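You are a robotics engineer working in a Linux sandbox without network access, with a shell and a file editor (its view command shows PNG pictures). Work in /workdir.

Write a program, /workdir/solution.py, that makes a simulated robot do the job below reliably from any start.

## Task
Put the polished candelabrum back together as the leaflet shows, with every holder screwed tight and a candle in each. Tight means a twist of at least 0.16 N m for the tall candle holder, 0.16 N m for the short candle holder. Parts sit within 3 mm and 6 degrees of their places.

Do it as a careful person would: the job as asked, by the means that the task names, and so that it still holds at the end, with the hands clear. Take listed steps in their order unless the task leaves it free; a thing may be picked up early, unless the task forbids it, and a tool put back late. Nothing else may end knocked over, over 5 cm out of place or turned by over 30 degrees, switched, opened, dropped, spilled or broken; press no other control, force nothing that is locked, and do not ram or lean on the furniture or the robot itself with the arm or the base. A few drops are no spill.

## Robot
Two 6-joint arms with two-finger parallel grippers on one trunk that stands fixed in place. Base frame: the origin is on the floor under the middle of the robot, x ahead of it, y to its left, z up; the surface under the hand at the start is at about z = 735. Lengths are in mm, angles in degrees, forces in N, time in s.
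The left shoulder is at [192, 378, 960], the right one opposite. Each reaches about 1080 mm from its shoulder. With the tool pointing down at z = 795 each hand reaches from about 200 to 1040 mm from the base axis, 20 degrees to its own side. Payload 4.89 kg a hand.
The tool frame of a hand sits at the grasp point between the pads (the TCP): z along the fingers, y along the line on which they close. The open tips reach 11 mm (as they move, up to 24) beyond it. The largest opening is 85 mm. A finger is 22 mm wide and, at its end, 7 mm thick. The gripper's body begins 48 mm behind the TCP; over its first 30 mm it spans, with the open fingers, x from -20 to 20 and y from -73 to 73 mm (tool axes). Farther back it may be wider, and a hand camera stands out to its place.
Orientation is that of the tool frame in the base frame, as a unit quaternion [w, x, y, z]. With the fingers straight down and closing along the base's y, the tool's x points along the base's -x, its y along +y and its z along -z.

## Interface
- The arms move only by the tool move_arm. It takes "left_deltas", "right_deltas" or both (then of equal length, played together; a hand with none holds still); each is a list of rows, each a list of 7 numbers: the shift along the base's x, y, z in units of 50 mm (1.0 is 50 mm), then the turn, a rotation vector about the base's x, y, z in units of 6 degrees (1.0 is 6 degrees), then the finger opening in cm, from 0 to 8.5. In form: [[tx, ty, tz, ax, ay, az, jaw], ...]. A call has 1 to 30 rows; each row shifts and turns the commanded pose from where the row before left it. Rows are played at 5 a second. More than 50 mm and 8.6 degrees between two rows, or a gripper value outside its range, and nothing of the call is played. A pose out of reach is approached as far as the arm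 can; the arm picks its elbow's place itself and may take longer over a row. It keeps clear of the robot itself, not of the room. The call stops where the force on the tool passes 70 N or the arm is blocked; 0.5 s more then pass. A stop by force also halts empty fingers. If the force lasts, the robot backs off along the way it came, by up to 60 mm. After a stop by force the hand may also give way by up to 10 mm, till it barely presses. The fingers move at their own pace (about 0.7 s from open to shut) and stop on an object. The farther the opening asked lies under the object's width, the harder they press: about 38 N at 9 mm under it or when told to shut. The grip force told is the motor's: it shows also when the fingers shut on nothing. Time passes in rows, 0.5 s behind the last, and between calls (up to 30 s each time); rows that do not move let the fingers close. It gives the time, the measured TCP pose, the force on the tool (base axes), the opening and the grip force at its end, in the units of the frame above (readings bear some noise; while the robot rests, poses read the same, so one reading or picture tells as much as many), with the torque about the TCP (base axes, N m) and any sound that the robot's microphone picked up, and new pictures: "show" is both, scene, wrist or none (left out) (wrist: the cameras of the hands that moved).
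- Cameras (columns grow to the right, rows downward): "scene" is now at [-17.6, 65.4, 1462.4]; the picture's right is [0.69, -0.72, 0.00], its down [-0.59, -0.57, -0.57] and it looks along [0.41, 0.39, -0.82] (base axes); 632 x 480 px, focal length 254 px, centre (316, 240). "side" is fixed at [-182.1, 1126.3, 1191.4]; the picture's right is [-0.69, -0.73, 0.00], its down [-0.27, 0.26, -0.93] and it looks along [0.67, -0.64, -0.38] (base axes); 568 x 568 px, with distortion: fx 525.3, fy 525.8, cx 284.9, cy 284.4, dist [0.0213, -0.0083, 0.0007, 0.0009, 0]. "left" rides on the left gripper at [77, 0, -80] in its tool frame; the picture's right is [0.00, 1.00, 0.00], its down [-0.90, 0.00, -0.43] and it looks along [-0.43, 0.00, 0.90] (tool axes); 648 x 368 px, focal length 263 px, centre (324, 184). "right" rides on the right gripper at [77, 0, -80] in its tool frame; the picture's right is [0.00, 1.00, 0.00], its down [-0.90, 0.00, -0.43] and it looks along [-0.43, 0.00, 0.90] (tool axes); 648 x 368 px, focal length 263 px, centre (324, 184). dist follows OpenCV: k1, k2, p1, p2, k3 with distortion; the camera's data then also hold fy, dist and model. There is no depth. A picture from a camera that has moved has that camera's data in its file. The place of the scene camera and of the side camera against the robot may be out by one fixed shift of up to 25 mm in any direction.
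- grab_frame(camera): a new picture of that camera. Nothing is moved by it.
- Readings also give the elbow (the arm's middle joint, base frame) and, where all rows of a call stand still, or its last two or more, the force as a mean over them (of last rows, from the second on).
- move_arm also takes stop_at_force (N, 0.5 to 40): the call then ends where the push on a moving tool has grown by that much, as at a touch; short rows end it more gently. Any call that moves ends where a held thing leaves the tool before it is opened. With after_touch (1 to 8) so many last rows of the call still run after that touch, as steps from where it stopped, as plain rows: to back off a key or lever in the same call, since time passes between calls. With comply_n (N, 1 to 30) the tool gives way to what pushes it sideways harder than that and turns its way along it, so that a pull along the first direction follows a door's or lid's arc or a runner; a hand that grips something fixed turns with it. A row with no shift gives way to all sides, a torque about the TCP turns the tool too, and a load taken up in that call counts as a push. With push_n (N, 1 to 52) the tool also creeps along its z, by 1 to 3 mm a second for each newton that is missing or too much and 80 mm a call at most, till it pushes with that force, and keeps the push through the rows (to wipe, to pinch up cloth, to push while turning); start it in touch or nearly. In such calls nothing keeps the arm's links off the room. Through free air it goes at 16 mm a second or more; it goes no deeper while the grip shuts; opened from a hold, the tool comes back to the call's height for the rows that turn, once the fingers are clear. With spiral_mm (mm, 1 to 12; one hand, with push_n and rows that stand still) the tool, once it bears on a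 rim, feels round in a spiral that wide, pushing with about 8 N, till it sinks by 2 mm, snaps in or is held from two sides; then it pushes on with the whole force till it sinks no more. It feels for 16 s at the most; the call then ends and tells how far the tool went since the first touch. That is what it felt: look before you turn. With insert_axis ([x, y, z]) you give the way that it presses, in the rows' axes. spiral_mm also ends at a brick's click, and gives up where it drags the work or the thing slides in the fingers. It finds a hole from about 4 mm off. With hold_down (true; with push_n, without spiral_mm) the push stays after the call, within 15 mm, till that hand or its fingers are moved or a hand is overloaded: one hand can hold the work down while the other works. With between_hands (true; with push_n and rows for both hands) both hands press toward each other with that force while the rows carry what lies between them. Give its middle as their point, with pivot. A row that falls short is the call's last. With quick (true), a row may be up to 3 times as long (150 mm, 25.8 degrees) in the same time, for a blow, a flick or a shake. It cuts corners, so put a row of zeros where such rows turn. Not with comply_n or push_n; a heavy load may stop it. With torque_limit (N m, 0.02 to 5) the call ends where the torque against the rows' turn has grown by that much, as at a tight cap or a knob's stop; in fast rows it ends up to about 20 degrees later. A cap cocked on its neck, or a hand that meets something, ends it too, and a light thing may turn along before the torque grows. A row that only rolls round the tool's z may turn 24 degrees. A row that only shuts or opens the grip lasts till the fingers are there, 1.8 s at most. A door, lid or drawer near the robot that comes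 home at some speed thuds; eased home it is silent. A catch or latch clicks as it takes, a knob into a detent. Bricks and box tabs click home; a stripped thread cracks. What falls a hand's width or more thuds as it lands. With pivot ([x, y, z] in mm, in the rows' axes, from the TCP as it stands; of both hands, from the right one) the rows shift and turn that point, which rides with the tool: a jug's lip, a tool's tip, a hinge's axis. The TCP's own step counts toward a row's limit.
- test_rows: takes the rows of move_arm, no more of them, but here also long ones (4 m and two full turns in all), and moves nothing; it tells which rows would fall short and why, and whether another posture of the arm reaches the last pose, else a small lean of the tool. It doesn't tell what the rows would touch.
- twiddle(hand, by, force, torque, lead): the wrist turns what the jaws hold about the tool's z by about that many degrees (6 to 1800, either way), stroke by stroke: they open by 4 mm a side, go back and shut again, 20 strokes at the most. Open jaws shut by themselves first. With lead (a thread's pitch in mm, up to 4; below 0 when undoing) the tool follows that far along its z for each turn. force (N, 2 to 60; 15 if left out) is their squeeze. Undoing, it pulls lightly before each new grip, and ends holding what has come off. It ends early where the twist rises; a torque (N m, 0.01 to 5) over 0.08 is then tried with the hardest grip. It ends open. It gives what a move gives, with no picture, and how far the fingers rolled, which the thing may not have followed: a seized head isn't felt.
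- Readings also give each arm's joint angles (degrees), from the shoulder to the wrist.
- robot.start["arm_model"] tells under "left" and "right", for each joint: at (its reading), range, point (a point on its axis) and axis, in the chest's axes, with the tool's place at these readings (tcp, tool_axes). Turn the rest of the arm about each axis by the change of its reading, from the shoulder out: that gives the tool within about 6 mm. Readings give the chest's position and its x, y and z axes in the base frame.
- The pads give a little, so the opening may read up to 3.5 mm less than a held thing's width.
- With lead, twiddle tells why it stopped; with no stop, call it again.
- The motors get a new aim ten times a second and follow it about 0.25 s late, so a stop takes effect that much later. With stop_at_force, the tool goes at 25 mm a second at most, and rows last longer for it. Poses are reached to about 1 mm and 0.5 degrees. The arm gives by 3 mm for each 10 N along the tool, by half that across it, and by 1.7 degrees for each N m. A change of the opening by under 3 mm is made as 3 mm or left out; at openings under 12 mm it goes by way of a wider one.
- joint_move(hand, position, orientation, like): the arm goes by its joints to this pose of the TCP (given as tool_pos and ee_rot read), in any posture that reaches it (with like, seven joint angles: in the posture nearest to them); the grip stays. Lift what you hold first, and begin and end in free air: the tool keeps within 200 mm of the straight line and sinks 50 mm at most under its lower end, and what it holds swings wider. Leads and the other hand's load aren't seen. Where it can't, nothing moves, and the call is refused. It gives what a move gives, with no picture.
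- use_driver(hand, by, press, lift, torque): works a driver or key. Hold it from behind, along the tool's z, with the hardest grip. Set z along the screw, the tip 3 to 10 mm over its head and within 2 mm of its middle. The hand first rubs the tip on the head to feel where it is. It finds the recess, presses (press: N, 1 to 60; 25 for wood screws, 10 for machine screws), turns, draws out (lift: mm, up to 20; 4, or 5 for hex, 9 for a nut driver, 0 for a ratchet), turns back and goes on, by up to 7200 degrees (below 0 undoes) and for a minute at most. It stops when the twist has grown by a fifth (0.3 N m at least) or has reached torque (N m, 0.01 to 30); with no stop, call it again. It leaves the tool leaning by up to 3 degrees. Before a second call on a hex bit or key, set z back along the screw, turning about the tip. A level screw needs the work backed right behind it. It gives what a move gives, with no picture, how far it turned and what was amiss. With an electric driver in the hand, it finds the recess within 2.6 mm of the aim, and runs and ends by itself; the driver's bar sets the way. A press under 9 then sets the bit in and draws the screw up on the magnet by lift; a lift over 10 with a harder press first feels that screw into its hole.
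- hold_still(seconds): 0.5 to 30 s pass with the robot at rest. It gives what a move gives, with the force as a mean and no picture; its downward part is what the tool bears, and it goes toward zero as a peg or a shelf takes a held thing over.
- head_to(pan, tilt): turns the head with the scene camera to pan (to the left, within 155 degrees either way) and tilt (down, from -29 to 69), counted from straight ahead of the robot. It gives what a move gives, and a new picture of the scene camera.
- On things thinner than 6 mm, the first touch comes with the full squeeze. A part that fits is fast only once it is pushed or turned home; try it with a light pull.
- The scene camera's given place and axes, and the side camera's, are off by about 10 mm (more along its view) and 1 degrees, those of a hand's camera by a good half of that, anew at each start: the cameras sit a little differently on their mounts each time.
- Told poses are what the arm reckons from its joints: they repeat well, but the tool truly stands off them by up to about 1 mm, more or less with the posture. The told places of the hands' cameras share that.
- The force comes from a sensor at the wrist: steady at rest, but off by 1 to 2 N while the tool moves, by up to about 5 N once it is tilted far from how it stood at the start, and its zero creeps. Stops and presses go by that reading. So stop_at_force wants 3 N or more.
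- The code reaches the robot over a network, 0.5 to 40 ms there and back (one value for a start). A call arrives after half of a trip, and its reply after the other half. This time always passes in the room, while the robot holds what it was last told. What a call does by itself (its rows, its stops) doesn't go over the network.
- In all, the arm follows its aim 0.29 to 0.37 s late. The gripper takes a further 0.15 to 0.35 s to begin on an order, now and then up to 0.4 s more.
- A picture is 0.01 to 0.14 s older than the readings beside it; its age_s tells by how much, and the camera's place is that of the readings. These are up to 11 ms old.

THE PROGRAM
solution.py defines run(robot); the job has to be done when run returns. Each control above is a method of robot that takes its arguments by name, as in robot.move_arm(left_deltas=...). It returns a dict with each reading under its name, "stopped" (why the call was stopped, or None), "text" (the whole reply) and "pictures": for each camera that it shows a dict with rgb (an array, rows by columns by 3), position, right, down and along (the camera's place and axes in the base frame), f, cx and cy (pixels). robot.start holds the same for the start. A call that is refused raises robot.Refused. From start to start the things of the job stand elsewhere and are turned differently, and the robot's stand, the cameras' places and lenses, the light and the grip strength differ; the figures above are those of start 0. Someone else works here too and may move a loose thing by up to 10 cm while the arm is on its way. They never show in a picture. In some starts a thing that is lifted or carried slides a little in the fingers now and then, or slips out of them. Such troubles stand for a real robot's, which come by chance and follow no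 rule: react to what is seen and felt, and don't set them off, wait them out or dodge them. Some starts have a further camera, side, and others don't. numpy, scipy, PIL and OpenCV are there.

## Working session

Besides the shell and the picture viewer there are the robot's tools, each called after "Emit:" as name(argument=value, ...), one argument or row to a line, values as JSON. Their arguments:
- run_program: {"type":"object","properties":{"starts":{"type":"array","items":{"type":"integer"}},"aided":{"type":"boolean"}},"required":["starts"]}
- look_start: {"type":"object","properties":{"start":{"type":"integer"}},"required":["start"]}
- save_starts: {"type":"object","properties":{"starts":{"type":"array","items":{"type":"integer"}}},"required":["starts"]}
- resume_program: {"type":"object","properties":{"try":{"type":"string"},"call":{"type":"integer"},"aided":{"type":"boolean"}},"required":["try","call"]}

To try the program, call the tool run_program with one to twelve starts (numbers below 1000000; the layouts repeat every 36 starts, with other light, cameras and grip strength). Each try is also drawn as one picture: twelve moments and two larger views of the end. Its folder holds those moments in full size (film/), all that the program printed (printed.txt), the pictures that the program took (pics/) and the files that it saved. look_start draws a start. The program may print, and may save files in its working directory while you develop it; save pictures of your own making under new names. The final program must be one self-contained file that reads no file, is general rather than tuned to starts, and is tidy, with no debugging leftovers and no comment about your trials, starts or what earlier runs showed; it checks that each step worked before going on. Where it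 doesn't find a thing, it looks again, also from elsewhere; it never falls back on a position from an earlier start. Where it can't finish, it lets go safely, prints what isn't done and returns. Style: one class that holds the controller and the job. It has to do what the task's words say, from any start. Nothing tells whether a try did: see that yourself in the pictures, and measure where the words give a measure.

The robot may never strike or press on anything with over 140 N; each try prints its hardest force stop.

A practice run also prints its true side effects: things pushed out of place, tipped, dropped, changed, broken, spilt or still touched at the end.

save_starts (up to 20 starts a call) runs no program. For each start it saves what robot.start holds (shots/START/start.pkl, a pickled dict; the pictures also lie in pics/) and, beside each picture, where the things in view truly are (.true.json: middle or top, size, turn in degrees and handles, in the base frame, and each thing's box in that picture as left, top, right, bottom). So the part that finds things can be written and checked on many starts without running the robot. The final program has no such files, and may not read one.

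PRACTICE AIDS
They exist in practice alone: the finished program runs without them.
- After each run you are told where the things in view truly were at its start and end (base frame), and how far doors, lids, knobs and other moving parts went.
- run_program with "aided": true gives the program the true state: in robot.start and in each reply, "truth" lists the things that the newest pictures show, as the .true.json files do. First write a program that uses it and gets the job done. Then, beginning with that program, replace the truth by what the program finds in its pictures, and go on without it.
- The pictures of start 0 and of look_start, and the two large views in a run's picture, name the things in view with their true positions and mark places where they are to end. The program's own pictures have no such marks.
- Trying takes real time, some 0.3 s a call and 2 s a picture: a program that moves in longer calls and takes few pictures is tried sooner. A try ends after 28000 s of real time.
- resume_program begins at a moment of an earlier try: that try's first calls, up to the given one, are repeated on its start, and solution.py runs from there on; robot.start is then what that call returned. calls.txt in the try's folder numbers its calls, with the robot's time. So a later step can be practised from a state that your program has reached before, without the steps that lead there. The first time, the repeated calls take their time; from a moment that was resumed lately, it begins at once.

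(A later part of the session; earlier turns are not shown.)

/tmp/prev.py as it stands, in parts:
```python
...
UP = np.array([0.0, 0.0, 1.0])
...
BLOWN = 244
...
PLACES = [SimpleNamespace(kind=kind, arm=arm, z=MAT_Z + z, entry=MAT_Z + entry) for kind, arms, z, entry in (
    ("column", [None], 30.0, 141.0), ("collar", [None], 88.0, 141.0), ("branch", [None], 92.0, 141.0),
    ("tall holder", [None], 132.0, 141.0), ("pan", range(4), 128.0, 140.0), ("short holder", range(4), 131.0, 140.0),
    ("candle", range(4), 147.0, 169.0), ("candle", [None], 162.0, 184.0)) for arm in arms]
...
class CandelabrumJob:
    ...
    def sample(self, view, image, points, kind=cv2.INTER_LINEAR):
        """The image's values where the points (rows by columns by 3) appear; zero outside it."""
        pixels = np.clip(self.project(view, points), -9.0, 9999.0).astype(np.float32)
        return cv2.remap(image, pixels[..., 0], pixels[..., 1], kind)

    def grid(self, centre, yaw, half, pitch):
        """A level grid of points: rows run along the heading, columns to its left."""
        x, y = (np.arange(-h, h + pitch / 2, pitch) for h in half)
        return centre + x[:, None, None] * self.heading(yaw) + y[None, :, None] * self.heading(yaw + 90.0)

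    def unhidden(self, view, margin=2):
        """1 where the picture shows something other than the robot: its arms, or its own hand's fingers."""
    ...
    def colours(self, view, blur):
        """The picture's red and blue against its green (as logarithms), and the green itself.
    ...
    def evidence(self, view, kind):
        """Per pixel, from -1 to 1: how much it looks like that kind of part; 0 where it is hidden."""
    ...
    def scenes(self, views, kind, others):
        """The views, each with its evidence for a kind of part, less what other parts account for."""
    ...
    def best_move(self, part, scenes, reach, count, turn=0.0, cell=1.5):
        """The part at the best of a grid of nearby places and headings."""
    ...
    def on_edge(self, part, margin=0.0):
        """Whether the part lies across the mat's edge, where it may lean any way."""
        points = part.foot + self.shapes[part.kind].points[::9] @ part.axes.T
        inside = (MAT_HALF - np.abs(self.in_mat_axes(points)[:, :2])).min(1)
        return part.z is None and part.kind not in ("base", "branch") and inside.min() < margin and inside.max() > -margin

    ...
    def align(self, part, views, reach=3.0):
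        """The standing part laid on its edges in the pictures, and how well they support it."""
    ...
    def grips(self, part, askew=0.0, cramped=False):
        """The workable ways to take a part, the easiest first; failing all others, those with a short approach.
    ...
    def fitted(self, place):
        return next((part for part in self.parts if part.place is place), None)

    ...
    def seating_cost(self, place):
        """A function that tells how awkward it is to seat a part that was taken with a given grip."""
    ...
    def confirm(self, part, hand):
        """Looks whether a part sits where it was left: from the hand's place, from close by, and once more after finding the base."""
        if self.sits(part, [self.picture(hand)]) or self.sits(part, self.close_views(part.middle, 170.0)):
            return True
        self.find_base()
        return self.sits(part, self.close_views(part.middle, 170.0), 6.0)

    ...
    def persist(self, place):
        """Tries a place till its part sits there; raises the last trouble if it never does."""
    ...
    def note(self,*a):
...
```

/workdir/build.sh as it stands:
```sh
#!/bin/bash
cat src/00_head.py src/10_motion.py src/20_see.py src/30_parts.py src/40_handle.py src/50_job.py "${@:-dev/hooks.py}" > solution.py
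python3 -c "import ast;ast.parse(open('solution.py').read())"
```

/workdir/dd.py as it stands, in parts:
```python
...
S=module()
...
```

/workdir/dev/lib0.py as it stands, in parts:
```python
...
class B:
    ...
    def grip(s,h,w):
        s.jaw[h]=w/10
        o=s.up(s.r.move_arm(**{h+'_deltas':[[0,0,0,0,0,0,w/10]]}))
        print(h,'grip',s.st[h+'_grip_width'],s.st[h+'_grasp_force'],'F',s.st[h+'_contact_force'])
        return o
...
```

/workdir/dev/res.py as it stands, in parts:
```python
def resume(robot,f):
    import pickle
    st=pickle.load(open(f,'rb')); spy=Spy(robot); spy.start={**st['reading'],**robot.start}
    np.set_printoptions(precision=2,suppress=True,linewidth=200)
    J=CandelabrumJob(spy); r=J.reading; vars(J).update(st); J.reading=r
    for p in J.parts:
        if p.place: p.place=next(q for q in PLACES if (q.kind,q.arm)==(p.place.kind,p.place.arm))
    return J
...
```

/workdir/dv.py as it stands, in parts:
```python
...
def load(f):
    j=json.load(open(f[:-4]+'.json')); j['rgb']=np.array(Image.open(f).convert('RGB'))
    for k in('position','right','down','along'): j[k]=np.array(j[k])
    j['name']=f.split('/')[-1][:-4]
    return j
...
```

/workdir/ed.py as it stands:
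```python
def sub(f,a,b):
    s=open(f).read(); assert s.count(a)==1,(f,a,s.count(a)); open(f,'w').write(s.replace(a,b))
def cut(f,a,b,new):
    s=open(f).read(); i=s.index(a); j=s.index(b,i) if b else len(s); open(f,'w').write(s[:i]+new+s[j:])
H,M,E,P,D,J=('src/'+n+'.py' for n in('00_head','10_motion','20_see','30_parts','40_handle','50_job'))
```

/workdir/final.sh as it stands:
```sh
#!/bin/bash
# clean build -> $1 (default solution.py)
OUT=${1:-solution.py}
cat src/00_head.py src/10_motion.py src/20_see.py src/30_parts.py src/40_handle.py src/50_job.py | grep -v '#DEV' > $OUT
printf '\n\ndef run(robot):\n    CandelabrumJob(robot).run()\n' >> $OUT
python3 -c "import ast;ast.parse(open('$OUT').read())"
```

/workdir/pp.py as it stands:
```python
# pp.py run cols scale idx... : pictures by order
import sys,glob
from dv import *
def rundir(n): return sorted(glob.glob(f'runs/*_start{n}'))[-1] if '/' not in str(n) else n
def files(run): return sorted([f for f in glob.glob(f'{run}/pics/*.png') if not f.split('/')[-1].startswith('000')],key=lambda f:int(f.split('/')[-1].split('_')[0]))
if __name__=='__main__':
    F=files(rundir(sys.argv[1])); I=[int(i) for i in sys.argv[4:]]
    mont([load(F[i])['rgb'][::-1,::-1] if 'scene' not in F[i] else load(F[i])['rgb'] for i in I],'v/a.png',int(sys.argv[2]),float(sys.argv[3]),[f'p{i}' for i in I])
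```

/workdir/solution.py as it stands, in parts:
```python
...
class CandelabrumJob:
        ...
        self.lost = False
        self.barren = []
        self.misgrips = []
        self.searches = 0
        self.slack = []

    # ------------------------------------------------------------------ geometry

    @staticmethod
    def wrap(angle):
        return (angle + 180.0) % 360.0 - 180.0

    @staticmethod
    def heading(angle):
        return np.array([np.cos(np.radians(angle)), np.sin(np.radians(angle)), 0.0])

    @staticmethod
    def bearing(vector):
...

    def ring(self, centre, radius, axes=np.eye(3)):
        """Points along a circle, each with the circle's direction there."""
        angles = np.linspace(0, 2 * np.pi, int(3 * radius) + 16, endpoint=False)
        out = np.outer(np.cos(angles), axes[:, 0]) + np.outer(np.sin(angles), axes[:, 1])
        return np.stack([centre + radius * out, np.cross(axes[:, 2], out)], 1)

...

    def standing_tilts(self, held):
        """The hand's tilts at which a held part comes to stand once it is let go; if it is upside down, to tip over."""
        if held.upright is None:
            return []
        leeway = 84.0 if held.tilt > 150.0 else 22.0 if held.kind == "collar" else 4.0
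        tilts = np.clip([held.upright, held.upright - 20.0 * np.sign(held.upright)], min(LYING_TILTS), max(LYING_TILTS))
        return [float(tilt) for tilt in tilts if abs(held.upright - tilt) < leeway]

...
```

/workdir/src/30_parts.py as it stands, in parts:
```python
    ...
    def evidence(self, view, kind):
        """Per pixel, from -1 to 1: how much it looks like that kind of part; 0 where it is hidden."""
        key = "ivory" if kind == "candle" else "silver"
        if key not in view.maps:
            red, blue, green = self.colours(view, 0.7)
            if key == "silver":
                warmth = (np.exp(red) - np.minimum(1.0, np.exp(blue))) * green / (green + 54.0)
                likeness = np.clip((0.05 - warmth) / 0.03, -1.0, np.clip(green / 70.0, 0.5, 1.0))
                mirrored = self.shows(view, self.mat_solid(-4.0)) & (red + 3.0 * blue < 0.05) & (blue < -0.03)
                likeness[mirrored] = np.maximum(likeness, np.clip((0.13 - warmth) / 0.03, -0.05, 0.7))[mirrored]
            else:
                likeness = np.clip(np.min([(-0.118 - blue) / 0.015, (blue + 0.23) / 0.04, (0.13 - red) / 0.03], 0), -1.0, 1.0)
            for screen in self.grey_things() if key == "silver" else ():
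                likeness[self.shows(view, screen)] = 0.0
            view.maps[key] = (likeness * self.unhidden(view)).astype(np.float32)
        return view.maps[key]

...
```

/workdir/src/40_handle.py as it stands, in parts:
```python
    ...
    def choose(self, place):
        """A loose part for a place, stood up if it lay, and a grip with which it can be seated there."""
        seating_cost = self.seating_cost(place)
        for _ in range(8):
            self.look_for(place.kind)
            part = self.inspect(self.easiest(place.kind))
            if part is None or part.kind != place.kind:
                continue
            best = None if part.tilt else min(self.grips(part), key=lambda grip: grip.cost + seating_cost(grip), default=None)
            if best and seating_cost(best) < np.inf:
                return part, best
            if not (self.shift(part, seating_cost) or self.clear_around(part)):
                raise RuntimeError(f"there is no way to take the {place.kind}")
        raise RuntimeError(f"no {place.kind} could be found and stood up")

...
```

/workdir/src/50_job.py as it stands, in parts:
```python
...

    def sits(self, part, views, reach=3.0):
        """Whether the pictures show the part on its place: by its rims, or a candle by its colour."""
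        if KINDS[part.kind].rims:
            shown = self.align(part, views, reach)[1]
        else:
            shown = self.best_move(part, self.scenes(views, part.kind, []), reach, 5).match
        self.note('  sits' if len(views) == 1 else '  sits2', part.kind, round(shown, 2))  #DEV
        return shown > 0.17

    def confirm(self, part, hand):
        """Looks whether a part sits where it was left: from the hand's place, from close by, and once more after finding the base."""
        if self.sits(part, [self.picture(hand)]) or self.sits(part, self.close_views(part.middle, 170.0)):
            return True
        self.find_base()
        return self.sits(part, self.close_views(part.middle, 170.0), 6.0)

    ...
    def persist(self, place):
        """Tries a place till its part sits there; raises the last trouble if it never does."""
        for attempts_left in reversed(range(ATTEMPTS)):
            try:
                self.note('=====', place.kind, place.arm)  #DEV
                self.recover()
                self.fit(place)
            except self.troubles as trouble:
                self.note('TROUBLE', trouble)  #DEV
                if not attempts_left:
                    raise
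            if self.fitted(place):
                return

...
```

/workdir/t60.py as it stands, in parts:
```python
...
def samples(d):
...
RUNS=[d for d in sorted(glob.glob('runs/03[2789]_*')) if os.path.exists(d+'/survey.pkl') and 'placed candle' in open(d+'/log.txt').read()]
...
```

```bash
cd /workdir && cat > t61.py <<'EOF'
from t60 import *
R=[]
for d in RUNS:
    J,out=samples(d)
    for seat,vs,label,what,i in out:
        pts=seat.foot+J.grid(np.zeros(3),0,(4,4),4).reshape(-1,1,3)+np.arange(30,91,5)[:,None]*S.UP
        C=[]
        for v in vs:
            if 'c' not in v.maps: v.maps['c']=np.dstack([*J.colours(v,0.7),J.unhidden(v),v.rgb[...,1]]).astype(np.float32)
            C.append(np.dstack([J.sample(v,v.maps['c'][...,:4].copy(),pts),J.sample(v,v.maps['c'][...,4].copy(),pts)]))
        old=J.best_move(seat,J.scenes(vs,'candle',[]),3.0,5).match
        R.append((d[5:],i,what,label,old,np.array(C)))
pickle.dump(R,open('/tmp/c61.pkl','wb'))
EOF
time python3 t61.py; cat > t62.py <<'EOF'
import pickle,numpy as np
np.set_printoptions(precision=2,suppress=True,linewidth=200)
R=pickle.load(open('/tmp/c61.pkl','rb'))
def share(C,thr,blown=True):
    r,b,g,u,G=np.moveaxis(C,-1,0); seen=(u>0.9)&((G<244) if blown else True)
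    iv=(b<thr)&(b>-0.23)&(r<0.13)
    return (iv&seen).sum()/max(seen.sum(),0.25*seen.size)
for name,f in [('old',lambda x:x[4])]+[(f'{t} {bl}',(lambda x,t=t,bl=bl:share(x[5],t,bl))) for t in(-0.118,-0.1,-0.08,-0.06) for bl in (False,True)]:
    print(name)
    for what in('hand','close','wide','empty'):
        v=np.array([f(x) for x in R if x[2]==what]); print('  ',what,len(v),np.percentile(v,[0,1,5,50,95,99,100]))
EOF
python3 t62.py
```

```text
old
   hand 225 [0.01 0.21 0.34 0.59 0.74 0.78 0.8 ]
   close 69 [-0.07  0.01  0.21  0.49  0.67  0.74  0.76]
   wide 331 [-0.61 -0.39  0.    0.5   0.69  0.74  0.88]
   empty 225 [-1.   -1.   -1.   -0.99 -0.97 -0.92 -0.88]
-0.118 False
   hand 225 [0.88 0.96 0.98 1.   1.   1.   1.  ]
   close 69 [0.62 0.65 0.84 0.97 1.   1.   1.  ]
   wide 331 [0.   0.   0.   0.99 1.   1.   1.  ]
   empty 225 [0.   0.   0.   0.   0.   0.01 0.02]
-0.118 True
   hand 225 [0.88 0.96 0.98 1.   1.   1.   1.  ]
   close 69 [0.69 0.79 0.91 0.97 1.   1.   1.  ]
   wide 331 [0. 0. 0. 1. 1. 1. 1.]
   empty 225 [0.   0.   0.   0.   0.   0.01 0.02]
-0.1 False
   hand 225 [0.99 0.99 1.   1.   1.   1.   1.  ]
   close 69 [0.71 0.74 0.96 1.   1.   1.   1.  ]
   wide 331 [0. 0. 0. 1. 1. 1. 1.]
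   empty 225 [0.   0.   0.   0.   0.07 0.13 0.15]
-0.1 True
   hand 225 [0.99 0.99 1.   1.   1.   1.   1.  ]
   close 69 [0.96 0.96 0.97 1.   1.   1.   1.  ]
   wide 331 [0. 0. 0. 1. 1. 1. 1.]
   empty 225 [0.   0.   0.   0.   0.07 0.13 0.16]
-0.08 False
   hand 225 [0.99 1.   1.   1.   1.   1.   1.  ]
   close 69 [0.81 0.85 0.98 1.   1.   1.   1.  ]
   wide 331 [0. 0. 0. 1. 1. 1. 1.]
   empty 225 [0.   0.   0.   0.   0.14 0.22 0.29]
-0.08 True
   hand 225 [0.99 1.   1.   1.   1.   1.   1.  ]
   close 69 [0.98 0.98 0.99 1.   1.   1.   1.  ]
   wide 331 [0. 0. 0. 1. 1. 1. 1.]
   empty 225 [0.   0.   0.   0.   0.15 0.22 0.29]
-0.06 False
   hand 225 [1. 1. 1. 1. 1. 1. 1.]
   close 69 [0.86 0.91 1.   1.   1.   1.   1.  ]
   wide 331 [0. 0. 0. 1. 1. 1. 1.]
   empty 225 [0.   0.   0.   0.   0.15 0.23 0.29]
-0.06 True
   hand 225 [1. 1. 1. 1. 1. 1. 1.]
   close 69 [0.99 1.   1.   1.   1.   1.   1.  ]
   wide 331 [0. 0. 0. 1. 1. 1. 1.]
   empty 225 [0.   0.   0.   0.   0.15 0.23 0.3 ]
real	0m20.012s
user	0m19.686s
sys	0m0.393s
```

```bash
cd /workdir && for k in column collar branch pan; do echo -n "$k: "; cat runs/03[2789]_*/log.txt | grep "sits $k" | awk '{print $NF}' | sort -g | awk '{a[NR]=$1} END{print NR, a[1],a[2],a[3],a[4],a[5], "med",a[int(NR/2)]}'; done; grep -h "sits2 [cbp][ora][lan]" runs/03[2789]_*/log.txt | grep -v candle; echo locate; cat runs/03[2789]_*/log.txt | grep "] locate" | awk '{print $NF}' | sort -g | head -8 | xargs; echo twist; cat runs/039_*/log.txt | grep twist | awk '{d=$5-$6; if(d<0)d=-d; print d}' | sort -g | xargs; cat runs/039_*/log.txt | grep twiddle | sed 's/.*twiddle//' | cut -c1-60 | sort | uniq -c | sort -rn | head
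```

```text
column: 47 0.28 0.3 0.3 0.32 0.36 med 0.41
collar: 46 0.22 0.24 0.25 0.25 0.26 med 0.35
branch: 46 0.19 0.2 0.25 0.25 0.25 med 0.3
pan: 184 0.41 0.41 0.43 0.43 0.44 med 0.7
locate
0.29 0.39 0.41 0.41 0.42 0.42 0.42 0.42
twist
0 0 0 0 0 0 0 0 0 0 0 0 0 0 0 0 0 0 0 0 0 0 0 0 0 0 0 0 0 0 0 0 0 0 0 0 0 0 0 0 0 0 0 0 0 0 0 0 0 0 0 0 0 0 0 0 0 0 0 0 0 0 0 0 0 0.15 0.16 0.16 0.16 0.18 0.2 0.21 0.21 0.21 0.22 0.22 0.22 0.22 0.22 0.23 0.23 0.23 0.24 0.24 0.25 0.25 0.25 0.25 0.25 0.25 0.25 0.25 0.25 0.25 0.25 0.26 0.26 0.26 0.26 0.26 0.27 0.27 0.27 0.27 0.27 0.28 0.28 0.28 0.28 0.28 0.28 0.29 0.3 0.3 0.3 0.3 0.31 0.32 0.33 0.34 0.34 0.35 0.35 0.36 0.37 0.38 0.38 0.41 0.42 0.44
      9  the twist at the wrist rose to the torque asked for 432.0 d
      6  the twist at the wrist rose to the torque asked for 381.0 d
      4  the twist at the wrist rose to the torque asked for 459.0 d
      4  the twist at the wrist rose to the torque asked for 458.0 d
      4  the twist at the wrist rose to the torque asked for 0.0 dz 
      3  the twist at the wrist rose to the torque asked for 434.0 d
      3  the twist at the wrist rose to the torque asked for 433.0 d
      2  the twist at the wrist rose to the torque asked for 464.0 d
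      2  the twist at the wrist rose to the torque asked for 457.0 d
      2  the twist at the wrist rose to the torque asked for 456.0 d
```

```bash
cd /workdir && grep -n "locate" runs/039_start2005/log.txt | cut -c1-120; sed -n '/===== pan 2/,/===== short holder 0/p' runs/039_start2005/log.txt | cut -c1-220 | head -70
```

```text
10:[136 #55 p24] locate left [-0.6  0.6  0. ] 0.5 0.83
22:[192 #83 p31] locate right [-0.8  0.1  0. ] -0.2 0.84
37:[270 #123 p41] locate left [ 0.7 -0.4  0. ] 0.0 0.8
58:[395 #183 p54] locate right [-1.   0.6  0. ] 0.0 0.6
72:[564 #212 p60] locate left [-0.1 -1.4  0. ] 0.0 0.67
82:[618 #235 p67] locate right [0.7 1.5 0. ] 0.0 0.69
92:[659 #257 p74] locate right [-1.1  0.7  0. ] 0.0 0.55
102:[701 #279 p81] locate right [-1.3 -1.   0. ] 0.0 0.66
114:[779 #314 p93] locate right [ 0.2 -0.1  0. ] 0.0 0.66
127:[853 #341 p100] locate left [ 8.  -4.7  0. ] 0.0 0.71
143:[1026 #373 p106] locate left [1.1 3.2 0. ] 0.0 0.65
159:[1205 #405 p112] locate left [-3.3  1.6  0. ] 0.0 0.58
178:[1434 #456 p121] locate right [-1.8 -2.8  0. ] 0.0 0.72
192:[1600 #485 p127] locate left [ 4.2 -3.2  0. ] 0.0 0.56
202:[1651 #508 p134] locate right [1.4 4.3 0. ] 0.0 0.53
212:[1692 #530 p141] locate right [-4.3  1.5  0. ] 0.0 0.47
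222:[1733 #552 p148] locate right [-0.9 -4.   0. ] 0.0 0.54
232:[1778 #574 p155] locate right [2.7 0.8 0. ] 0.0 0.58
[640 #249 p70] ===== pan 2
[648 #253 p72] inspect pan [ -30. -270.  758.] t 0 y 45 d [0.  0.5 0. ] g 1851 2183 m 0.89 err [-0.2 -0.   0. ] t0
[659 #257 p74] locate right [-1.1  0.7  0. ] 0.0 0.55
[663 #260 p75]   still pan 0.86 0.86
[663 #260 p75] exact pan [ -30. -270.  758.] t 0 y 45 d [0. 0. 0.] g 0 0 m 0.0 err [-0.2 -0.   0. ] t0
[668 #263 p75] pick pan right [-15.   0.] bite 12.0 open 67.7 cost 0 w 49.6 26.3 [ 0.1 -0.2  0.1]
[675 #267 p76] hover right [345.   0.] foot [ 0.2  0.  18.2] snap [-0.1  0.8  0. ] 0.43 err [-0.1  0.2 -0.4] t1
[677 #268 p76]   touch True left [-0.3  0.1 -0.2] [0.4, -0.3, 0.9] 49.6
[681 #270 p76] placed pan [-27. -93. 876.] t 0 y 45 d [0. 0. 0.] g 0 0 m 0.0 err [  0.2  -0.5 -37. ] t1
[681 #271 p77]   sits pan 0.7
[681 #271 p77] ===== pan 3
[688 #275 p79] inspect pan [-115. -271.  758.] t 0 y 45 d [-0.2  0.7  0. ] g 1869 2196 m 0.9 err [-0.4  0.1  0. ] t0
[701 #279 p81] locate right [-1.3 -1.   0. ] 0.0 0.66
[706 #282 p82]   still pan 0.87 0.87
[706 #282 p82] exact pan [-115. -271.  758.] t 0 y 45 d [ 0.  -0.2  0. ] g 0 0 m 0.0 err [-0.4 -0.1  0. ] t0
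[713 #285 p82] pick pan right [-0.  0.] bite 12.0 open 67.7 cost 0 w 48.0 27.2 [-0.2 -0.1 -0.1]
HEARD #288 ['heard: thud']
STOPPED #288 stopped in row 9 (right hand): the held thing left the tool; the commanded pose is now the measured one
[718 #288 p82] TROUBLE the right hand was stopped on its way
    persist>fit>hover_over>travel
[718 #288 p82] ===== pan 3
[721 #290 p82] search 1 ['pan']
[747 #305 p89] stock missing [] base [-27  -2 814] t0 9375 | candle [ 100 -220  793] t0 819 | candle [ 101 -340  793] t0 817 | candle [ 100 -100  793] t0 782 | candle [ 101 -280  793] t0 758 | candle [ 100 -160  793] t0 
[760 #309 p91] inspect pan [-168.  -27.  748.] t 0 y 45 d [0.4 0.2 0. ] g 1246 1324 m 0.73 err [-2.1  2.2  2. ] t27
[779 #314 p93] locate right [ 0.2 -0.1  0. ] 0.0 0.66
[786 #317 p94]   still pan 0.98 0.98
[786 #317 p94] exact pan [-168.  -27.  748.] t 0 y 45 d [0. 0. 0.] g 0 0 m 0.0 err [-2.1  2.2  2. ] t27
[790 #320 p94] pick pan right [-45.  30.] bite 8.5 open 67.7 cost 34 w 49.6 25.3 [-0.3  0.  -0.5]
[800 #324 p95] hover right [45. 30.] foot [ 4.   0.  20.1] snap [ 2.3 -0.9  0. ] 0.15 err [-2.5 -2.2  1.5] t28
[802 #325 p95]   touch True left [15.8  0.3 -0. ] [-0.5, -0.1, 0.3] 49.6
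[805 #327 p95]   touch True left [15.3 -0.3 -0.1] [-0.5, 0.4, -0.7] 49.6
[823 #328 p95]   spiral [-0.6  3.3 -4.5]
[824 #329 p95]   touch True left [-0.8  0.3  0.3] [-1.7, -2.9, 0.9] 48.3
[827 #331 p95] placed pan [ 66.  -1. 876.] t 0 y 45 d [0. 0. 0.] g 0 0 m 0.0 err [ -2.4  -1.9 -35. ] t28
[827 #332 p96]   sits pan 0.63
[827 #332 p96] ===== short holder 0
```

```bash
cd /workdir && python3 - <<'EOF'
from ed import *
cut(J,'    def sits(self, part, views, reach=3.0):','    def confirm(','''    def ivory_share(self, candle, views):
        """How much of a standing candle's length above its cup has about the colour of ivory in the pictures."""
        core = candle.foot + self.grid(np.zeros(3), 0.0, (4.0, 4.0), 4.0).reshape(-1, 1, 3) + np.outer(np.arange(30, 91, 5), UP)
        ivory, seen = 0.0, 0.0
        for view in views:
            red, blue, _ = self.colours(view, 0.7)
            shown = (self.evidence(view, "candle") != 0).astype(np.float32)
            ivory += self.sample(view, shown * (np.abs(blue + 0.16) < 0.07) * (red < 0.13), core).mean()
            seen += self.sample(view, shown, core).mean()
        return ivory / max(seen, 0.25 * len(views))

    def sits(self, part, views, reach=3.0):
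        """Whether the pictures show the part on its place: by its rims, or a candle by its colour."""
        self.note('  sits' if len(views) == 1 else '  sits2', part.kind, round(self.ivory_share(part, views) if part.kind == "candle" else self.align(part, views, reach)[1], 2))  #DEV
        if part.kind == "candle":
            return self.ivory_share(part, views) > 0.5
        return self.align(part, views, reach)[1] > 0.17

''')
sub(P,'''(0.13 - red) / 0.03], 0), -1.0, 1.0)
''','''(0.13 - red) / 0.03], 0), -1.0, 1.0)
                likeness[view.rgb[..., 1] > BLOWN] = 0.0
''')
EOF
./build.sh && cat > t63.py <<'EOF'
from t60 import *
R={}
for d in RUNS:
    J,out=samples(d)
    for seat,vs,label,what,i in out: R.setdefault(what,[]).append(J.ivory_share(seat,vs))
for k,v in R.items(): print(k,len(v),np.percentile(v,[0,1,5,50,95,99,100]))
EOF
python3 t63.py; cat t54.py
```

```text
hand 225 [0.99 1.   1.   1.   1.   1.   1.  ]
empty 225 [0.   0.   0.   0.   0.12 0.21 0.24]
wide 331 [0. 0. 0. 1. 1. 1. 1.]
close 69 [0.97 0.97 0.98 1.   1.   1.   1.  ]
"""take_stock with a fresh balance, against the truth"""
from dd import *
for n in map(int,sys.argv[1:]):
    J,V=sdata(n); J.leaflet=V.get('leaflet'); ref=V['parts']
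    for h in S.HANDS: J.balance([v for v in V['wide'] if v.camera==h])
    t=time.time(); J.take_stock(V['wide']); out=[]; t=time.time()-t
    for T in V['truth']:
        k=KN.get(T['name'])
        if not k: continue
        p=min(J.parts,key=lambda p:np.linalg.norm(p.middle-T['centre'])); d=np.linalg.norm(p.middle-T['centre'])
        if d>6 or p.kind!=k: out.append(f"{k}@{J.in_mat_axes(np.array(T['centre']))[:2].round()} t{T['tilt']} -> {p.kind} {d:.0f}")
    extra=[f"{p.kind}@{J.in_mat_axes(p.middle)[:2].round()} t{p.tilt:.0f} {p.merit:.0f}" for p in J.parts if p.kind!='base' and min(np.linalg.norm(p.middle-T['centre']) for T in V['truth'])>15]
    print(n,n%36,'missing',J.missing(),'wrong',out,'extra',extra,'weakest',round(min(p.merit for p in J.parts)),f'{t:.0f}s',flush=True)
```

```bash
cd /workdir && (timeout 550 python3 t54.py 1095 1112 1113 2001 2002 2003 2004 1094 1099 > /tmp/r1.txt 2>&1 & timeout 550 python3 t54.py 2005 2006 2007 2008 2009 1089 1110 743 723 > /tmp/r2.txt 2>&1; wait); cat /tmp/r1.txt /tmp/r2.txt | cut -c1-260
```

```text
1095 15 missing [] wrong [] extra ['short holder@[ 68. -30.] t87 634'] weakest 449 14s
1112 32 missing [] wrong [] extra ['short holder@[-145.  -55.] t86 632'] weakest 361 16s
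1113 33 missing [] wrong [] extra ['short holder@[131.  53.] t87 540'] weakest 540 13s
2001 21 missing [] wrong [] extra ['short holder@[  43. -178.] t87 489'] weakest 486 14s
2002 22 missing [] wrong [] extra ['short holder@[-160.  -48.] t47 581'] weakest 501 18s
2003 23 missing [] wrong [] extra ['short holder@[ 171. -135.] t94 382'] weakest 382 21s
2004 24 missing [] wrong [] extra ['short holder@[221.  -7.] t87 304'] weakest 304 14s
1094 14 missing [] wrong [] extra ['short holder@[260.  68.] t87 408'] weakest 408 16s
1099 19 missing [] wrong [] extra ['short holder@[ 215. -101.] t87 430'] weakest 345 16s
2005 25 missing [] wrong [] extra ['short holder@[  57. -153.] t87 561'] weakest 561 14s
2006 26 missing [] wrong [] extra ['short holder@[-150.   51.] t75 505'] weakest 335 16s
2007 27 missing [] wrong [] extra ['short holder@[56. 82.] t87 566'] weakest 430 13s
2008 28 missing [] wrong [] extra ['short holder@[263. 111.] t87 390'] weakest 390 14s
2009 29 missing [] wrong [] extra ['short holder@[-1. 95.] t87 521'] weakest 252 14s
1089 9 missing [] wrong [] extra ['short holder@[-89.  92.] t87 487'] weakest 487 14s
1110 30 missing [] wrong [] extra ['short holder@[207.  47.] t87 316'] weakest 316 15s
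743 23 missing [] wrong [] extra ['short holder@[ 171. -134.] t94 284'] weakest 284 17s
723 3 missing [] wrong ['tall holder@[209. -24.] t81 -> short holder 7', 'short holder@[-180.  339.] t0 -> tall holder 8'] extra ['short holder@[-123.  -45.] t87 591'] weakest 406 16s
```

```bash
cd /workdir && for s in 2007 2009 1112 2001; do echo "=== $s"; grep -B4 -A5 'spiral' runs/039_start$s/log.txt | cut -c1-170 | head -42; done
```

```text
=== 2007
[711 #297 p87]   touch True left [8.2 0.3 0.9] [-0.2, -0.7, -0.7] 30.0
[712 #298 p87]   pressed 8.2
[717 #300 p87]   pull 8.2 3.3
[721 #302 p87]   touch True left [ 7.6 -0.1 -0.1] [0.2, -0.8, -0.5] 30.0
[728 #303 p87]   spiral [ 3.   0.2 -1.3]
[732 #305 p87]   pull 2.7 0.0
[797 #306 p87]   twiddle None 910.0 dz -1.9 44.4
[845 #307 p87]   twiddle the twist at the wrist rose to the torque asked for 457.0 dz -1.2 44.4
[848 #309 p87]   twist -0.02 0.23 [-0.4 -0.1 -0.1 -1.6  0. ]
[851 #311 p87] placed short holder [-23.  93. 893.] t 0 y 0 d [0. 0. 0.] g 0 0 m 0.0 no truth
--
[889 #331 p93]   touch True left [ 8.8 -0.1  0.4] [0.2, -0.4, 0.0] 30.0
[890 #332 p93]   pressed 8.7
[894 #334 p93]   pull 8.8 3.3
[899 #336 p93]   touch True left [8.7 0.  0.5] [-0.9, -0.5, 0.3] 30.0
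[906 #337 p93]   spiral [ 3.7 -0.4 -0.8]
[910 #339 p93]   pull 3.4 0.1
[974 #340 p93]   twiddle None 940.0 dz -2.8 44.4
[1022 #341 p93]   twiddle the twist at the wrist rose to the torque asked for 406.0 dz -0.6 44.4
[1024 #343 p93]   twist 0.02 0.25 [-0.2 -0.3 -0.1 -1.8  0.1]
[1027 #345 p93] placed short holder [-116.    4.  893.] t 0 y 0 d [0. 0. 0.] g 0 0 m 0.0 err [  0.3   0.3 -33. ] t1
--
[1071 #365 p99]   touch True left [8.8 0.8 0.6] [-0.9, -0.8, -0.4] 29.6
[1072 #366 p99]   pressed 8.7
[1077 #368 p99]   pull 8.9 3.3
[1082 #370 p99]   touch True left [8.7 0.5 0.5] [-1.2, -0.7, 0.2] 29.6
[1086 #371 p99]   spiral [ 3.4  0.9 -2.6]
[1090 #373 p99]   pull 3.1 0.0
[1156 #374 p99]   twiddle None 970.0 dz -2.5 44.4
[1204 #375 p99]   twiddle the twist at the wrist rose to the torque asked for 381.0 dz -1.1 44.4
[1206 #377 p99]   twist 0.01 0.35 [ 0.   0.   0.  -1.4 -0. ]
[1209 #379 p99] placed short holder [-28. -89. 893.] t 0 y 0 d [0. 0. 0.] g 0 0 m 0.0 err [  0.5  -0.2 -34. ] t1
=== 2009
[1070 #433 p129]   touch True left [ 8.3  0.1 -0.2] [-0.1, -0.5, 0.6] 30.4
[1072 #434 p129]   pressed 7.8
[1076 #436 p129]   pull 5.9 4.7
[1081 #438 p129]   touch True left [9.2 0.1 0.6] [0.1, 1.3, 1.1] 30.4
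[1086 #439 p129]   spiral [ 4.1 -0.2 -2.2]
[1090 #441 p129]   pull 3.8 0.0
[1155 #442 p129]   twiddle None 920.0 dz -1.9 45.1
[1205 #443 p129]   twiddle the twist at the wrist rose to the torque asked for 432.0 dz -0.3 45.6
[1207 #445 p129]   twist 0.0 0.25 [-0.3 -0.1 -0.1 -1.6  0. ]
[1210 #447 p129] placed short holder [-28.  93. 893.] t 0 y 45 d [0. 0. 0.] g 0 0 m 0.0 no truth
--
[1794 #603 p159]   touch True left [ 7.8  0.  -0.4] [-0.7, -0.5, 1.1] 30.0
[1796 #604 p159]   pressed 7.4
[1800 #606 p159]   pull 5.1 4.7
[1804 #608 p159]   touch True left [9.3 0.  0.4] [-0.7, 0.8, 1.5] 30.0
[1809 #609 p159]   spiral [ 3.8  0.2 -2.3]
[1813 #611 p159]   pull 3.7 0.1
[1876 #612 p159]   twiddle None 920.0 dz -1.2 44.7
[1923 #613 p159]   twiddle the twist at the wrist rose to the torque asked for 432.0 dz -0.4 44.7
[1926 #615 p159]   twist 0.03 0.26 [-0.4 -0.1  0.  -1.6  0. ]
[1929 #617 p159] placed short holder [ 63.  -1. 893.] t 0 y 45 d [0. 0. 0.] g 0 0 m 0.0 err [ -0.8  -0.8 -33. ] t0
=== 1112
[1468 #498 p123]   touch True left [ 7.9  0.  -0.2] [-0.7, -1.5, -0.1] 29.7
[1469 #499 p123]   pressed 7.3
[1473 #501 p123]   pull 4.9 5.4
[1478 #503 p123]   touch True left [ 8.7 -0.1  0.4] [0.4, -0.9, -0.2] 29.7
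[1482 #504 p123]   spiral [ 3.8 -1.7 -1.9]
[1485 #506 p123]   pull 3.6 0.0
[1549 #507 p123]   twiddle None 930.0 dz -2.6 44.4
[1598 #508 p123]   twiddle the twist at the wrist rose to the torque asked for 430.0 dz -0.5 44.4
[1600 #510 p123]   twist -0.03 0.25 [-0.3 -0.1  0.  -1.4  0. ]
[1604 #512 p123] placed short holder [-23. -90. 893.] t 0 y 0 d [0. 0. 0.] g 0 0 m 0.0 err [  0.1  -0.6 -34. ] t0
=== 2001
[1502 #491 p123]   touch True left [ 8.2  0.3 -0. ] [-1.0, 0.2, -0.6] 30.1
[1504 #492 p123]   pressed 7.0
[1508 #494 p123]   pull 6.6 3.5
[1513 #496 p123]   touch True left [8.6 0.6 0.3] [-0.3, 0.7, 0.0] 29.4
[1518 #497 p123]   spiral [ 2.8  0.4 -2. ]
[1522 #499 p123]   pull 2.5 0.0
[1585 #500 p123]   twiddle None 930.0 dz -2.7 44.3
[1632 #501 p123]   twiddle the twist at the wrist rose to the torque asked for 433.0 dz -1.1 44.3
[1634 #503 p123]   twist -0.01 0.27 [ 0.   0.  -0.1 -1.6 -0. ]
[1638 #505 p123] placed short holder [ 68.   2. 893.] t 0 y 45 d [0. 0. 0.] g 0 0 m 0.0 no truth
```

```bash
cd /workdir && cat dev/res.py dev/x1.py dev/drops.py; ls runs/039_start2005/*.pkl; sed -n 286,292p runs/039_start2005/calls.txt
```

```text
def resume(robot,f):
    import pickle
    st=pickle.load(open(f,'rb')); spy=Spy(robot); spy.start={**st['reading'],**robot.start}
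    np.set_printoptions(precision=2,suppress=True,linewidth=200)
    J=CandelabrumJob(spy); r=J.reading; vars(J).update(st); J.reading=r
    for p in J.parts:
        if p.place: p.place=next(q for q in PLACES if (q.kind,q.arm)==(p.place.kind,p.place.arm))
    return J
def tru(J,h,name,near):
    J.picture(h); ts=[t for t in J.robot.truth if name in t['name']]
    t=min(ts,key=lambda t:np.linalg.norm(near-t['centre']),default=None); return t and (J.in_mat_axes(np.array(t['centre'])).round(1),t['tilt'])
def run(robot):
    J=resume(robot,'/workdir/runs/033_start729/state317.pkl')
    J.easiest=lambda kind:max(J.loose(kind),key=lambda p:(p.tilt,p.z is None))
    try: J.persist(next(p for p in PLACES if not J.fitted(p)))
    finally: print(''.join(l[:150]+'\n' for l in open('log.txt').read().splitlines()[:25] if not 'still' in l))
Plain=CandelabrumJob
class CandelabrumJob(Plain):
    ODDS={'candle':.4,'pan':.3,'branch':.15,'column':.25,'collar':.25}
    def pick(s,part,grip):
        if not hasattr(s,'rng'): s.rng=np.random.default_rng(int(abs(s.mat.centre[0]*1000+s.mount['left'][0]*1e5))); s.drops=0
        s.drop=None
        ok=super().pick(part,grip)
        if ok and s.drops<5 and s.rng.random()<s.ODDS.get(part.kind,0): s.drop=s.rng.choice([0,3,7,8,10]); s.drops+=1
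        return ok
    def route(s,hand,goal):
        poses=super().route(hand,goal)
        if s.held[hand] and getattr(s,'drop',None) is not None and poses is not None:
            k,s.drop=s.drop,None
            if k: s.play(hand,poses[:k])
            jaw=s.jaw[hand]; s.note('INJECT',s.held[hand].kind,k,s.in_mat_axes(s.pose(hand)[:3]).round())
            s.set_jaw(hand,s.held[hand].width+10); s.command('hold_still',seconds=1.0); s.set_jaw(hand,jaw)
            raise RuntimeError('injected drop')
        return poses
runs/039_start2005/state288.pkl
runs/039_start2005/state673.pkl
runs/039_start2005/state737.pkl
runs/039_start2005/state801.pkl
runs/039_start2005/state865.pkl
runs/039_start2005/state929.pkl
runs/039_start2005/state993.pkl
runs/039_start2005/survey.pkl
286 714.4 s move_arm
287 716.0 s move_arm
288 718.3 s move_arm
289 719.7 s move_arm
290 721.1 s move_arm
291 722.9 s move_arm
292 723.0 s grab_frame
```

```bash
cd /workdir && python3 - <<'EOF'
from ed import *
sub(D,'''            best = None if part.tilt else min(self.grips(part), key=lambda grip: grip.cost + seating_cost(grip), default=None)
''','''            level = not (part.tilt or part.kind == "pan" and self.on_edge(part))
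            best = min(self.grips(part) if level else [], key=lambda grip: grip.cost + seating_cost(grip), default=None)
''')
sub(D,'"""A loose part for a place, stood up if it lay, and a grip with which it can be seated there."""','"""A loose part for a place, stood up if it lay or leaned, and a grip with which it can be seated there."""')
sub(J,'''            except self.troubles as trouble:
                self.note('TROUBLE', trouble)  #DEV
''','''            except self.troubles:
                import sys; self.note('TROUBLE', sys.exc_info()[1])  #DEV
''')
EOF
cat > dev/x1.py <<'EOF'
def run(robot):
    J=resume(robot,'/workdir/runs/039_start2005/state288.pkl')
    try: J.persist(next(p for p in PLACES if not J.fitted(p)))
    finally: print(''.join(l[:150]+'\n' for l in open('log.txt').read().splitlines()[:40] if not 'still' in l))
EOF
./build.sh dev/hooks.py dev/res.py dev/x1.py && echo ok
```

```text
ok
```

Emit:
resume_program(
  try="039_start2005",
  call=288,
  aided=true,
)

```text
start 2005: the program ran to its end; ended at 887 s after 72 calls; force stops 0; side effects: none; picture: runs/040_start2005/film.png
truly, at the start (base frame, mm): fluted column middle [643.0, 76.0, 772.0], turned -180.0 degrees; round collar middle [832.0, -86.0, 753.0], turned -127.0 degrees; candelabrum branch middle [967.0, 84.0, 766.0], turned 92.0 degrees; drip pan middle [528.0, -87.0, 758.0], turned -135.0 degrees; drip pan middle [468.0, -147.0, 758.0], turned -135.0 degrees; drip pan middle [588.0, -147.0, 758.0], turned -135.0 degrees; drip pan middle [528.0, -207.0, 758.0], turned -135.0 degrees; ivory candle middle [740.0, -179.0, 793.0], turned -135.0 degrees; ivory candle middle [698.0, -221.0, 793.0], turned -135.0 degrees; ivory candle middle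 [655.0, -264.0, 793.0], turned -135.0 degrees; ivory candle middle [613.0, -306.0, 793.0], turned -135.0 degrees; ivory candle middle [571.0, -349.0, 793.0], turned -135.0 degrees; tall candle holder middle [541.0, -279.0, 757.0], turned 133.0 degrees; short candle holder middle [793.0, 178.0, 762.0], turned -45.0 degrees; short candle holder middle [846.0, 231.0, 762.0], turned -45.0 degrees; short candle holder middle [899.0, 284.0, 762.0], turned -45.0 degrees
truly, at the end (base frame, mm): fluted column middle [724.0, -20.0, 802.0], turned -179.0 degrees; round collar middle [723.0, -20.0, 841.0], turned -123.0 degrees; candelabrum branch middle [722.0, -20.0, 858.0], turned 134.0 degrees; drip pan middle [658.0, 47.0, 876.0], turned -135.0 degrees; drip pan middle [787.0, -86.0, 876.0], turned 37.0 degrees; drip pan middle [788.0, 45.0, 876.0], turned -135.0 degrees; drip pan middle [657.0, -85.0, 876.0], turned -134.0 degrees; ivory candle middle [740.0, -179.0, 793.0], turned -135.0 degrees; ivory candle middle [698.0, -221.0, 793.0], turned -135.0 degrees; ivory candle middle [656.0, -264.0, 793.0], turned -135.0 degrees; ivory candle middle [613.0, -306.0, 793.0], turned -135.0 degrees; ivory candle middle [571.0, -349.0, 793.0], turned -135.0 degrees; tall candle holder middle [723.0, -20.0, 901.0], turned 62.0 degrees; short candle holder middle [793.0, 178.0, 762.0], turned -45.0 degrees; short candle holder middle [846.0, 231.0, 762.0], turned -45.0 degrees; short candle holder middle [899.0, 284.0, 762.0], turned -45.0 degrees
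[718 #0 p-1] ===== pan 3
[721 #2 p-1] search 1 ['pan']
[747 #17 p6] stock missing [] base [-27  -2 814] t0 9375 | candle [ 100 -220  793] t0 819 | candle [ 101 -340  793] t0 817 | candle [ 100 -100  793] t
[760 #21 p8] inspect pan [-168.  -27.  748.] t 0 y 45 d [0.4 0.5 0. ] g 1273 1350 m 0.74 err [-2.1  2.2  2. ] t27
[779 #25 p9] exact pan [-167.  -27.  748.] t 0 y 45 d [ 0.1 -0.2  0. ] g 0 0 m 0.0 err [-2.  2.  2.] t27
[784 #28 p9] pick pan right [-15.  30.] bite 3.5 open 67.7 cost 95 w 39.2 0.0 [ 0.3  0.2 -0.2]
[805 #35 p11] inspect pan [-176.  -20.  746.] t 0 y 45 d [-0.7 10.7 -2.2] g 1376 1524 m 0.82 err [-0.8 -0.1  2.8] t16
[825 #40 p12] exact pan [-177.  -20.  745.] t 0 y 45 d [-0.6  0.6 -0.4] g 0 0 m 0.0 err [-1.4  0.5  2.4] t16
[830 #43 p12] pick pan right [-45.  30.] bite 3.5 open 67.7 cost 96 w 49.6 25.9 [ 0.4 -0.1 -0.2]
[842 #48 p12] set down pan 0 [  25. -230.  748.] [330.  30.] dz 2.8
[855 #54 p14] inspect pan [  25. -230.  748.] t 0 y 45 d [-0.2  0.   0. ] g 1573 1930 m 0.86 err [-0.   0.2  0. ] t0
[864 #58 p16] locate right [ 0.2 -0.2  0. ] 0.0 0.66
[869 #61 p17] exact pan [  25. -231.  748.] t 0 y 45 d [-0.1 -0.4  0. ] g 0 0 m 0.0 err [-0.1 -0.2  0. ] t0
[875 #64 p17] pick pan right [270.   0.] bite 6.0 open 67.7 cost 34 w 49.6 24.0 [-0.1 -0.2  0.5]
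[882 #68 p18] hover right [315.   0.] foot [ 0.2  0.  24.6] snap [ 0.1 -2.1  0. ] 0.39 err [ 0.2 -0.6 -0.9] t1
[884 #69 p18]   touch True left [-0.5  0.5 -0.1] [-0.7, -0.5, 1.3] 49.6
[888 #71 p18] placed pan [ 66.  -1. 876.] t 0 y 45 d [0. 0. 0.] g 0 0 m 0.0 err [ -0.4  -1.  -38. ] t1
[888 #72 p19]   sits pan 0.72
```

```bash
cd /workdir && ./final.sh && cat > lint.py <<'EOF'
import ast,re,collections
src=open('solution.py').read(); tree=ast.parse(src)
loads=collections.Counter(n.id for n in ast.walk(tree) if isinstance(n,ast.Name) and isinstance(n.ctx,ast.Load))
attrs=collections.Counter(n.attr for n in ast.walk(tree) if isinstance(n,ast.Attribute) and isinstance(n.ctx,ast.Load))
for n in tree.body:
    if isinstance(n,ast.Assign):
        for t in n.targets:
            if not loads[t.id]: print('unused const',t.id)
    if isinstance(n,(ast.Import,ast.ImportFrom)):
        for a in n.names:
            if not loads[a.asname or a.name]: print('unused import',a.name)
cls=[n for n in tree.body if isinstance(n,ast.ClassDef)]; assert len(cls)==1
meth={f.name for f in cls[0].body if isinstance(f,ast.FunctionDef)}
stored={n.attr for n in ast.walk(tree) if isinstance(n,ast.Attribute) and isinstance(n.ctx,ast.Store)}
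for f in cls[0].body:
    if isinstance(f,ast.FunctionDef):
        if not attrs[f.name] and f.name!='__init__': print('unused method',f.name)
        L={n.id for n in ast.walk(f) if isinstance(n,ast.Name) and isinstance(n.ctx,ast.Load)}
        for n in ast.walk(f):
            if isinstance(n,ast.Name) and isinstance(n.ctx,ast.Store) and n.id not in L and n.id!='_': print('unused var',f.name,n.id)
            if isinstance(n,ast.arg) and n.arg not in L: print('unused arg',f.name,n.arg)
            if isinstance(n,ast.ExceptHandler) and n.name and n.name not in L: print('unused exc',f.name)
            if isinstance(n,ast.Attribute) and isinstance(n.value,ast.Name) and n.value.id=='self' and n.attr not in meth|stored: print('undefined',f.name,n.attr)
for a in stored:
    if not attrs[a]: print('never read',a)
kw={k.arg for n in ast.walk(tree) if isinstance(n,ast.Call) and getattr(n.func,'id','')=='SimpleNamespace' for k in n.keywords}
print('fields never read',[k for k in kw if not attrs[k]])
print('max line',max(map(len,src.splitlines())),'over 130:',sum(len(l)>130 for l in src.splitlines()))
print([w for w in('open(','pickle','truth','DEV','note(','dev_') if w in src])
print(re.findall(r'print\(.*',src))
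EOF
python3 lint.py; tail -30 solution.py
```

```text
unused arg ring self
unused arg standing_tilts self
fields never read []
max line 134 over 130: 5
[]
['print(f"Stopped: {trouble}.")', 'print("Not done: " + ", ".join(undone) + "." if undone else "The candelabrum is put together.")']
            self.lose(part)
        return not fallen

    def assemble(self):
        self.take_stock(self.survey())
        for _ in range(2):
            if self.missing():
                self.search()
        self.look_for("base")
        for _ in range(3):
            for place in PLACES:
                if not self.fitted(place):
                    self.persist(place)
                if self.slack:
                    raise RuntimeError(f"a {place.kind} does not get tight")
            if self.candles_stand():
                return

    def run(self):
        try:
            self.assemble()
        except Exception as trouble:
            print(f"Stopped: {trouble}.")
        self.let_go()
        undone = [place.kind for place in PLACES if not self.fitted(place) or place in self.slack]
        print("Not done: " + ", ".join(undone) + "." if undone else "The candelabrum is put together.")


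def run(robot):
    CandelabrumJob(robot).run()
```

```bash
cd /workdir && python3 - <<'EOF'
from ed import *
sub(P,'    def ring(self, centre, radius, axes=np.eye(3)):','    @staticmethod\n    def ring(centre, radius, axes=np.eye(3)):')
sub(D,'    def standing_tilts(self, held):','    @staticmethod\n    def standing_tilts(held):')
EOF
./final.sh; awk 'length>124 {print FILENAME":"FNR": "$0}' src/*.py | grep -v '#DEV'; grep -n "ring(" solution.py
```

```text
src/10_motion.py:300:         return np.column_stack([swing, np.hypot(*out.T), poses[:, 2], roll + self.wrap(poses[:, 3] - swing - roll), poses[:, 4]])
src/10_motion.py:367:         return np.vstack([ends[0] + moves, ends[1] + moves, hubs, 0.7 * ends + 0.3 * hubs, 0.4 * ends + 0.6 * hubs, scattered])
src/20_see.py:15:             view.links = np.vstack([self.link_balls(self.posture_at(hand, self.pose(hand)[None]).chain)[0] for hand in HANDS])
src/20_see.py:154:         score, x, turn = max(agreement(x + dx, turn + more) for dx in np.arange(-6.0, 7.0) for more in np.arange(-3, 3.1, 0.5))
src/20_see.py:250:             costs = [np.hypot(some[:, 3] - yaw, 3 * (64.5 - some[:, 4] - pitch)) + more for some, more in zip(poses, farther)]
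src/30_parts.py:75:                 likeness = np.clip(np.min([(-0.118 - blue) / 0.015, (blue + 0.23) / 0.04, (0.13 - red) / 0.03], 0), -1.0, 1.0)
src/30_parts.py:100:         met = self.meets(box, view.at, self.rays(view, np.dstack(np.meshgrid(np.arange(0.5, columns, 2), np.arange(0.5, rows, 2)))))
src/30_parts.py:314:             rough = sorted((self.rough_fit(guess, scenes[:3]) for guess in self.guesses(kind, place)), key=lambda fit: -fit.gain)
src/30_parts.py:391:             self.rack = self.box(self.on_mat(*(low + high)[:2] / 2), self.mat.yaw, (high - low) * [0.5, 0.5, 0] + RACK_MARGIN)
src/40_handle.py:28:         views = self.close_views(part.middle, 150.0 + 0.7 * self.shapes[part.kind].radius + 0.4 * self.shapes[part.kind].height)
src/40_handle.py:158:             own_axes, upright = axes.T @ (self.part_axes(pose[3], lean) if part.tilt else part.axes), self.wrap(pose[4] + lean)
src/40_handle.py:304:             return min((grip.cost for grip in grips if self.standing_tilts(self.hold(left, grip.pose, grip.width))), default=np.inf)
src/40_handle.py:356:         neighbours = [other for other in self.others(part) if not other.place and other.kind != "base" and apart(other) < 110.0]
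src/40_handle.py:366:             near = [part for kind in ("tall holder", "short holder") for part in self.loose(kind) if self.from_base(part) < SPREAD]
src/50_job.py:27:         fits = [self.identify(["base"], spot, self.nearest_scenes(scenes, spot, 5)) for spot in self.spots(scenes, 100, [752])[:3]]
src/50_job.py:155:         core = candle.foot + self.grid(np.zeros(3), 0.0, (4.0, 4.0), 4.0).reshape(-1, 1, 3) + np.outer(np.arange(30, 91, 5), UP)
src/50_job.py:172:         """Looks whether a part sits where it was left: from the hand's place, from close by, and once more after finding the base."""
147:    def bearing(vector):
390:        yaw = self.bearing(axes[:, 1]) - 90.0
530:        farthest = np.clip(outward * self.bearing(self.mat.centre - root) + 75.0, 20.0, 100.0)
801:            ahead = self.bearing(spot - root)
946:        yaw = self.bearing(self.leaflet.axes[:, 1]) - 90.0
1060:    def ring(centre, radius, axes=np.eye(3)):
1123:        lines = [self.ring(z * UP, radius) for radius, z in KINDS[part.kind].rims]
1127:                lines.append(self.ring(ARM_REACH * out + DISC[1] * UP, DISC[0]))
1157:            around = self.ring(part.middle, self.shapes[part.kind].radius + 25.0)[None, :, 0]
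1261:        ahead = self.bearing(target - self.arms[hands[0]].root)
1507:                    yield poses[index], self.put(held.kind, spot, self.bearing(own_z if rest % 180 else own_x), rest)
1659:                         else self.ring(seat.foot - 0.5 * UP, DISC[0]))
```

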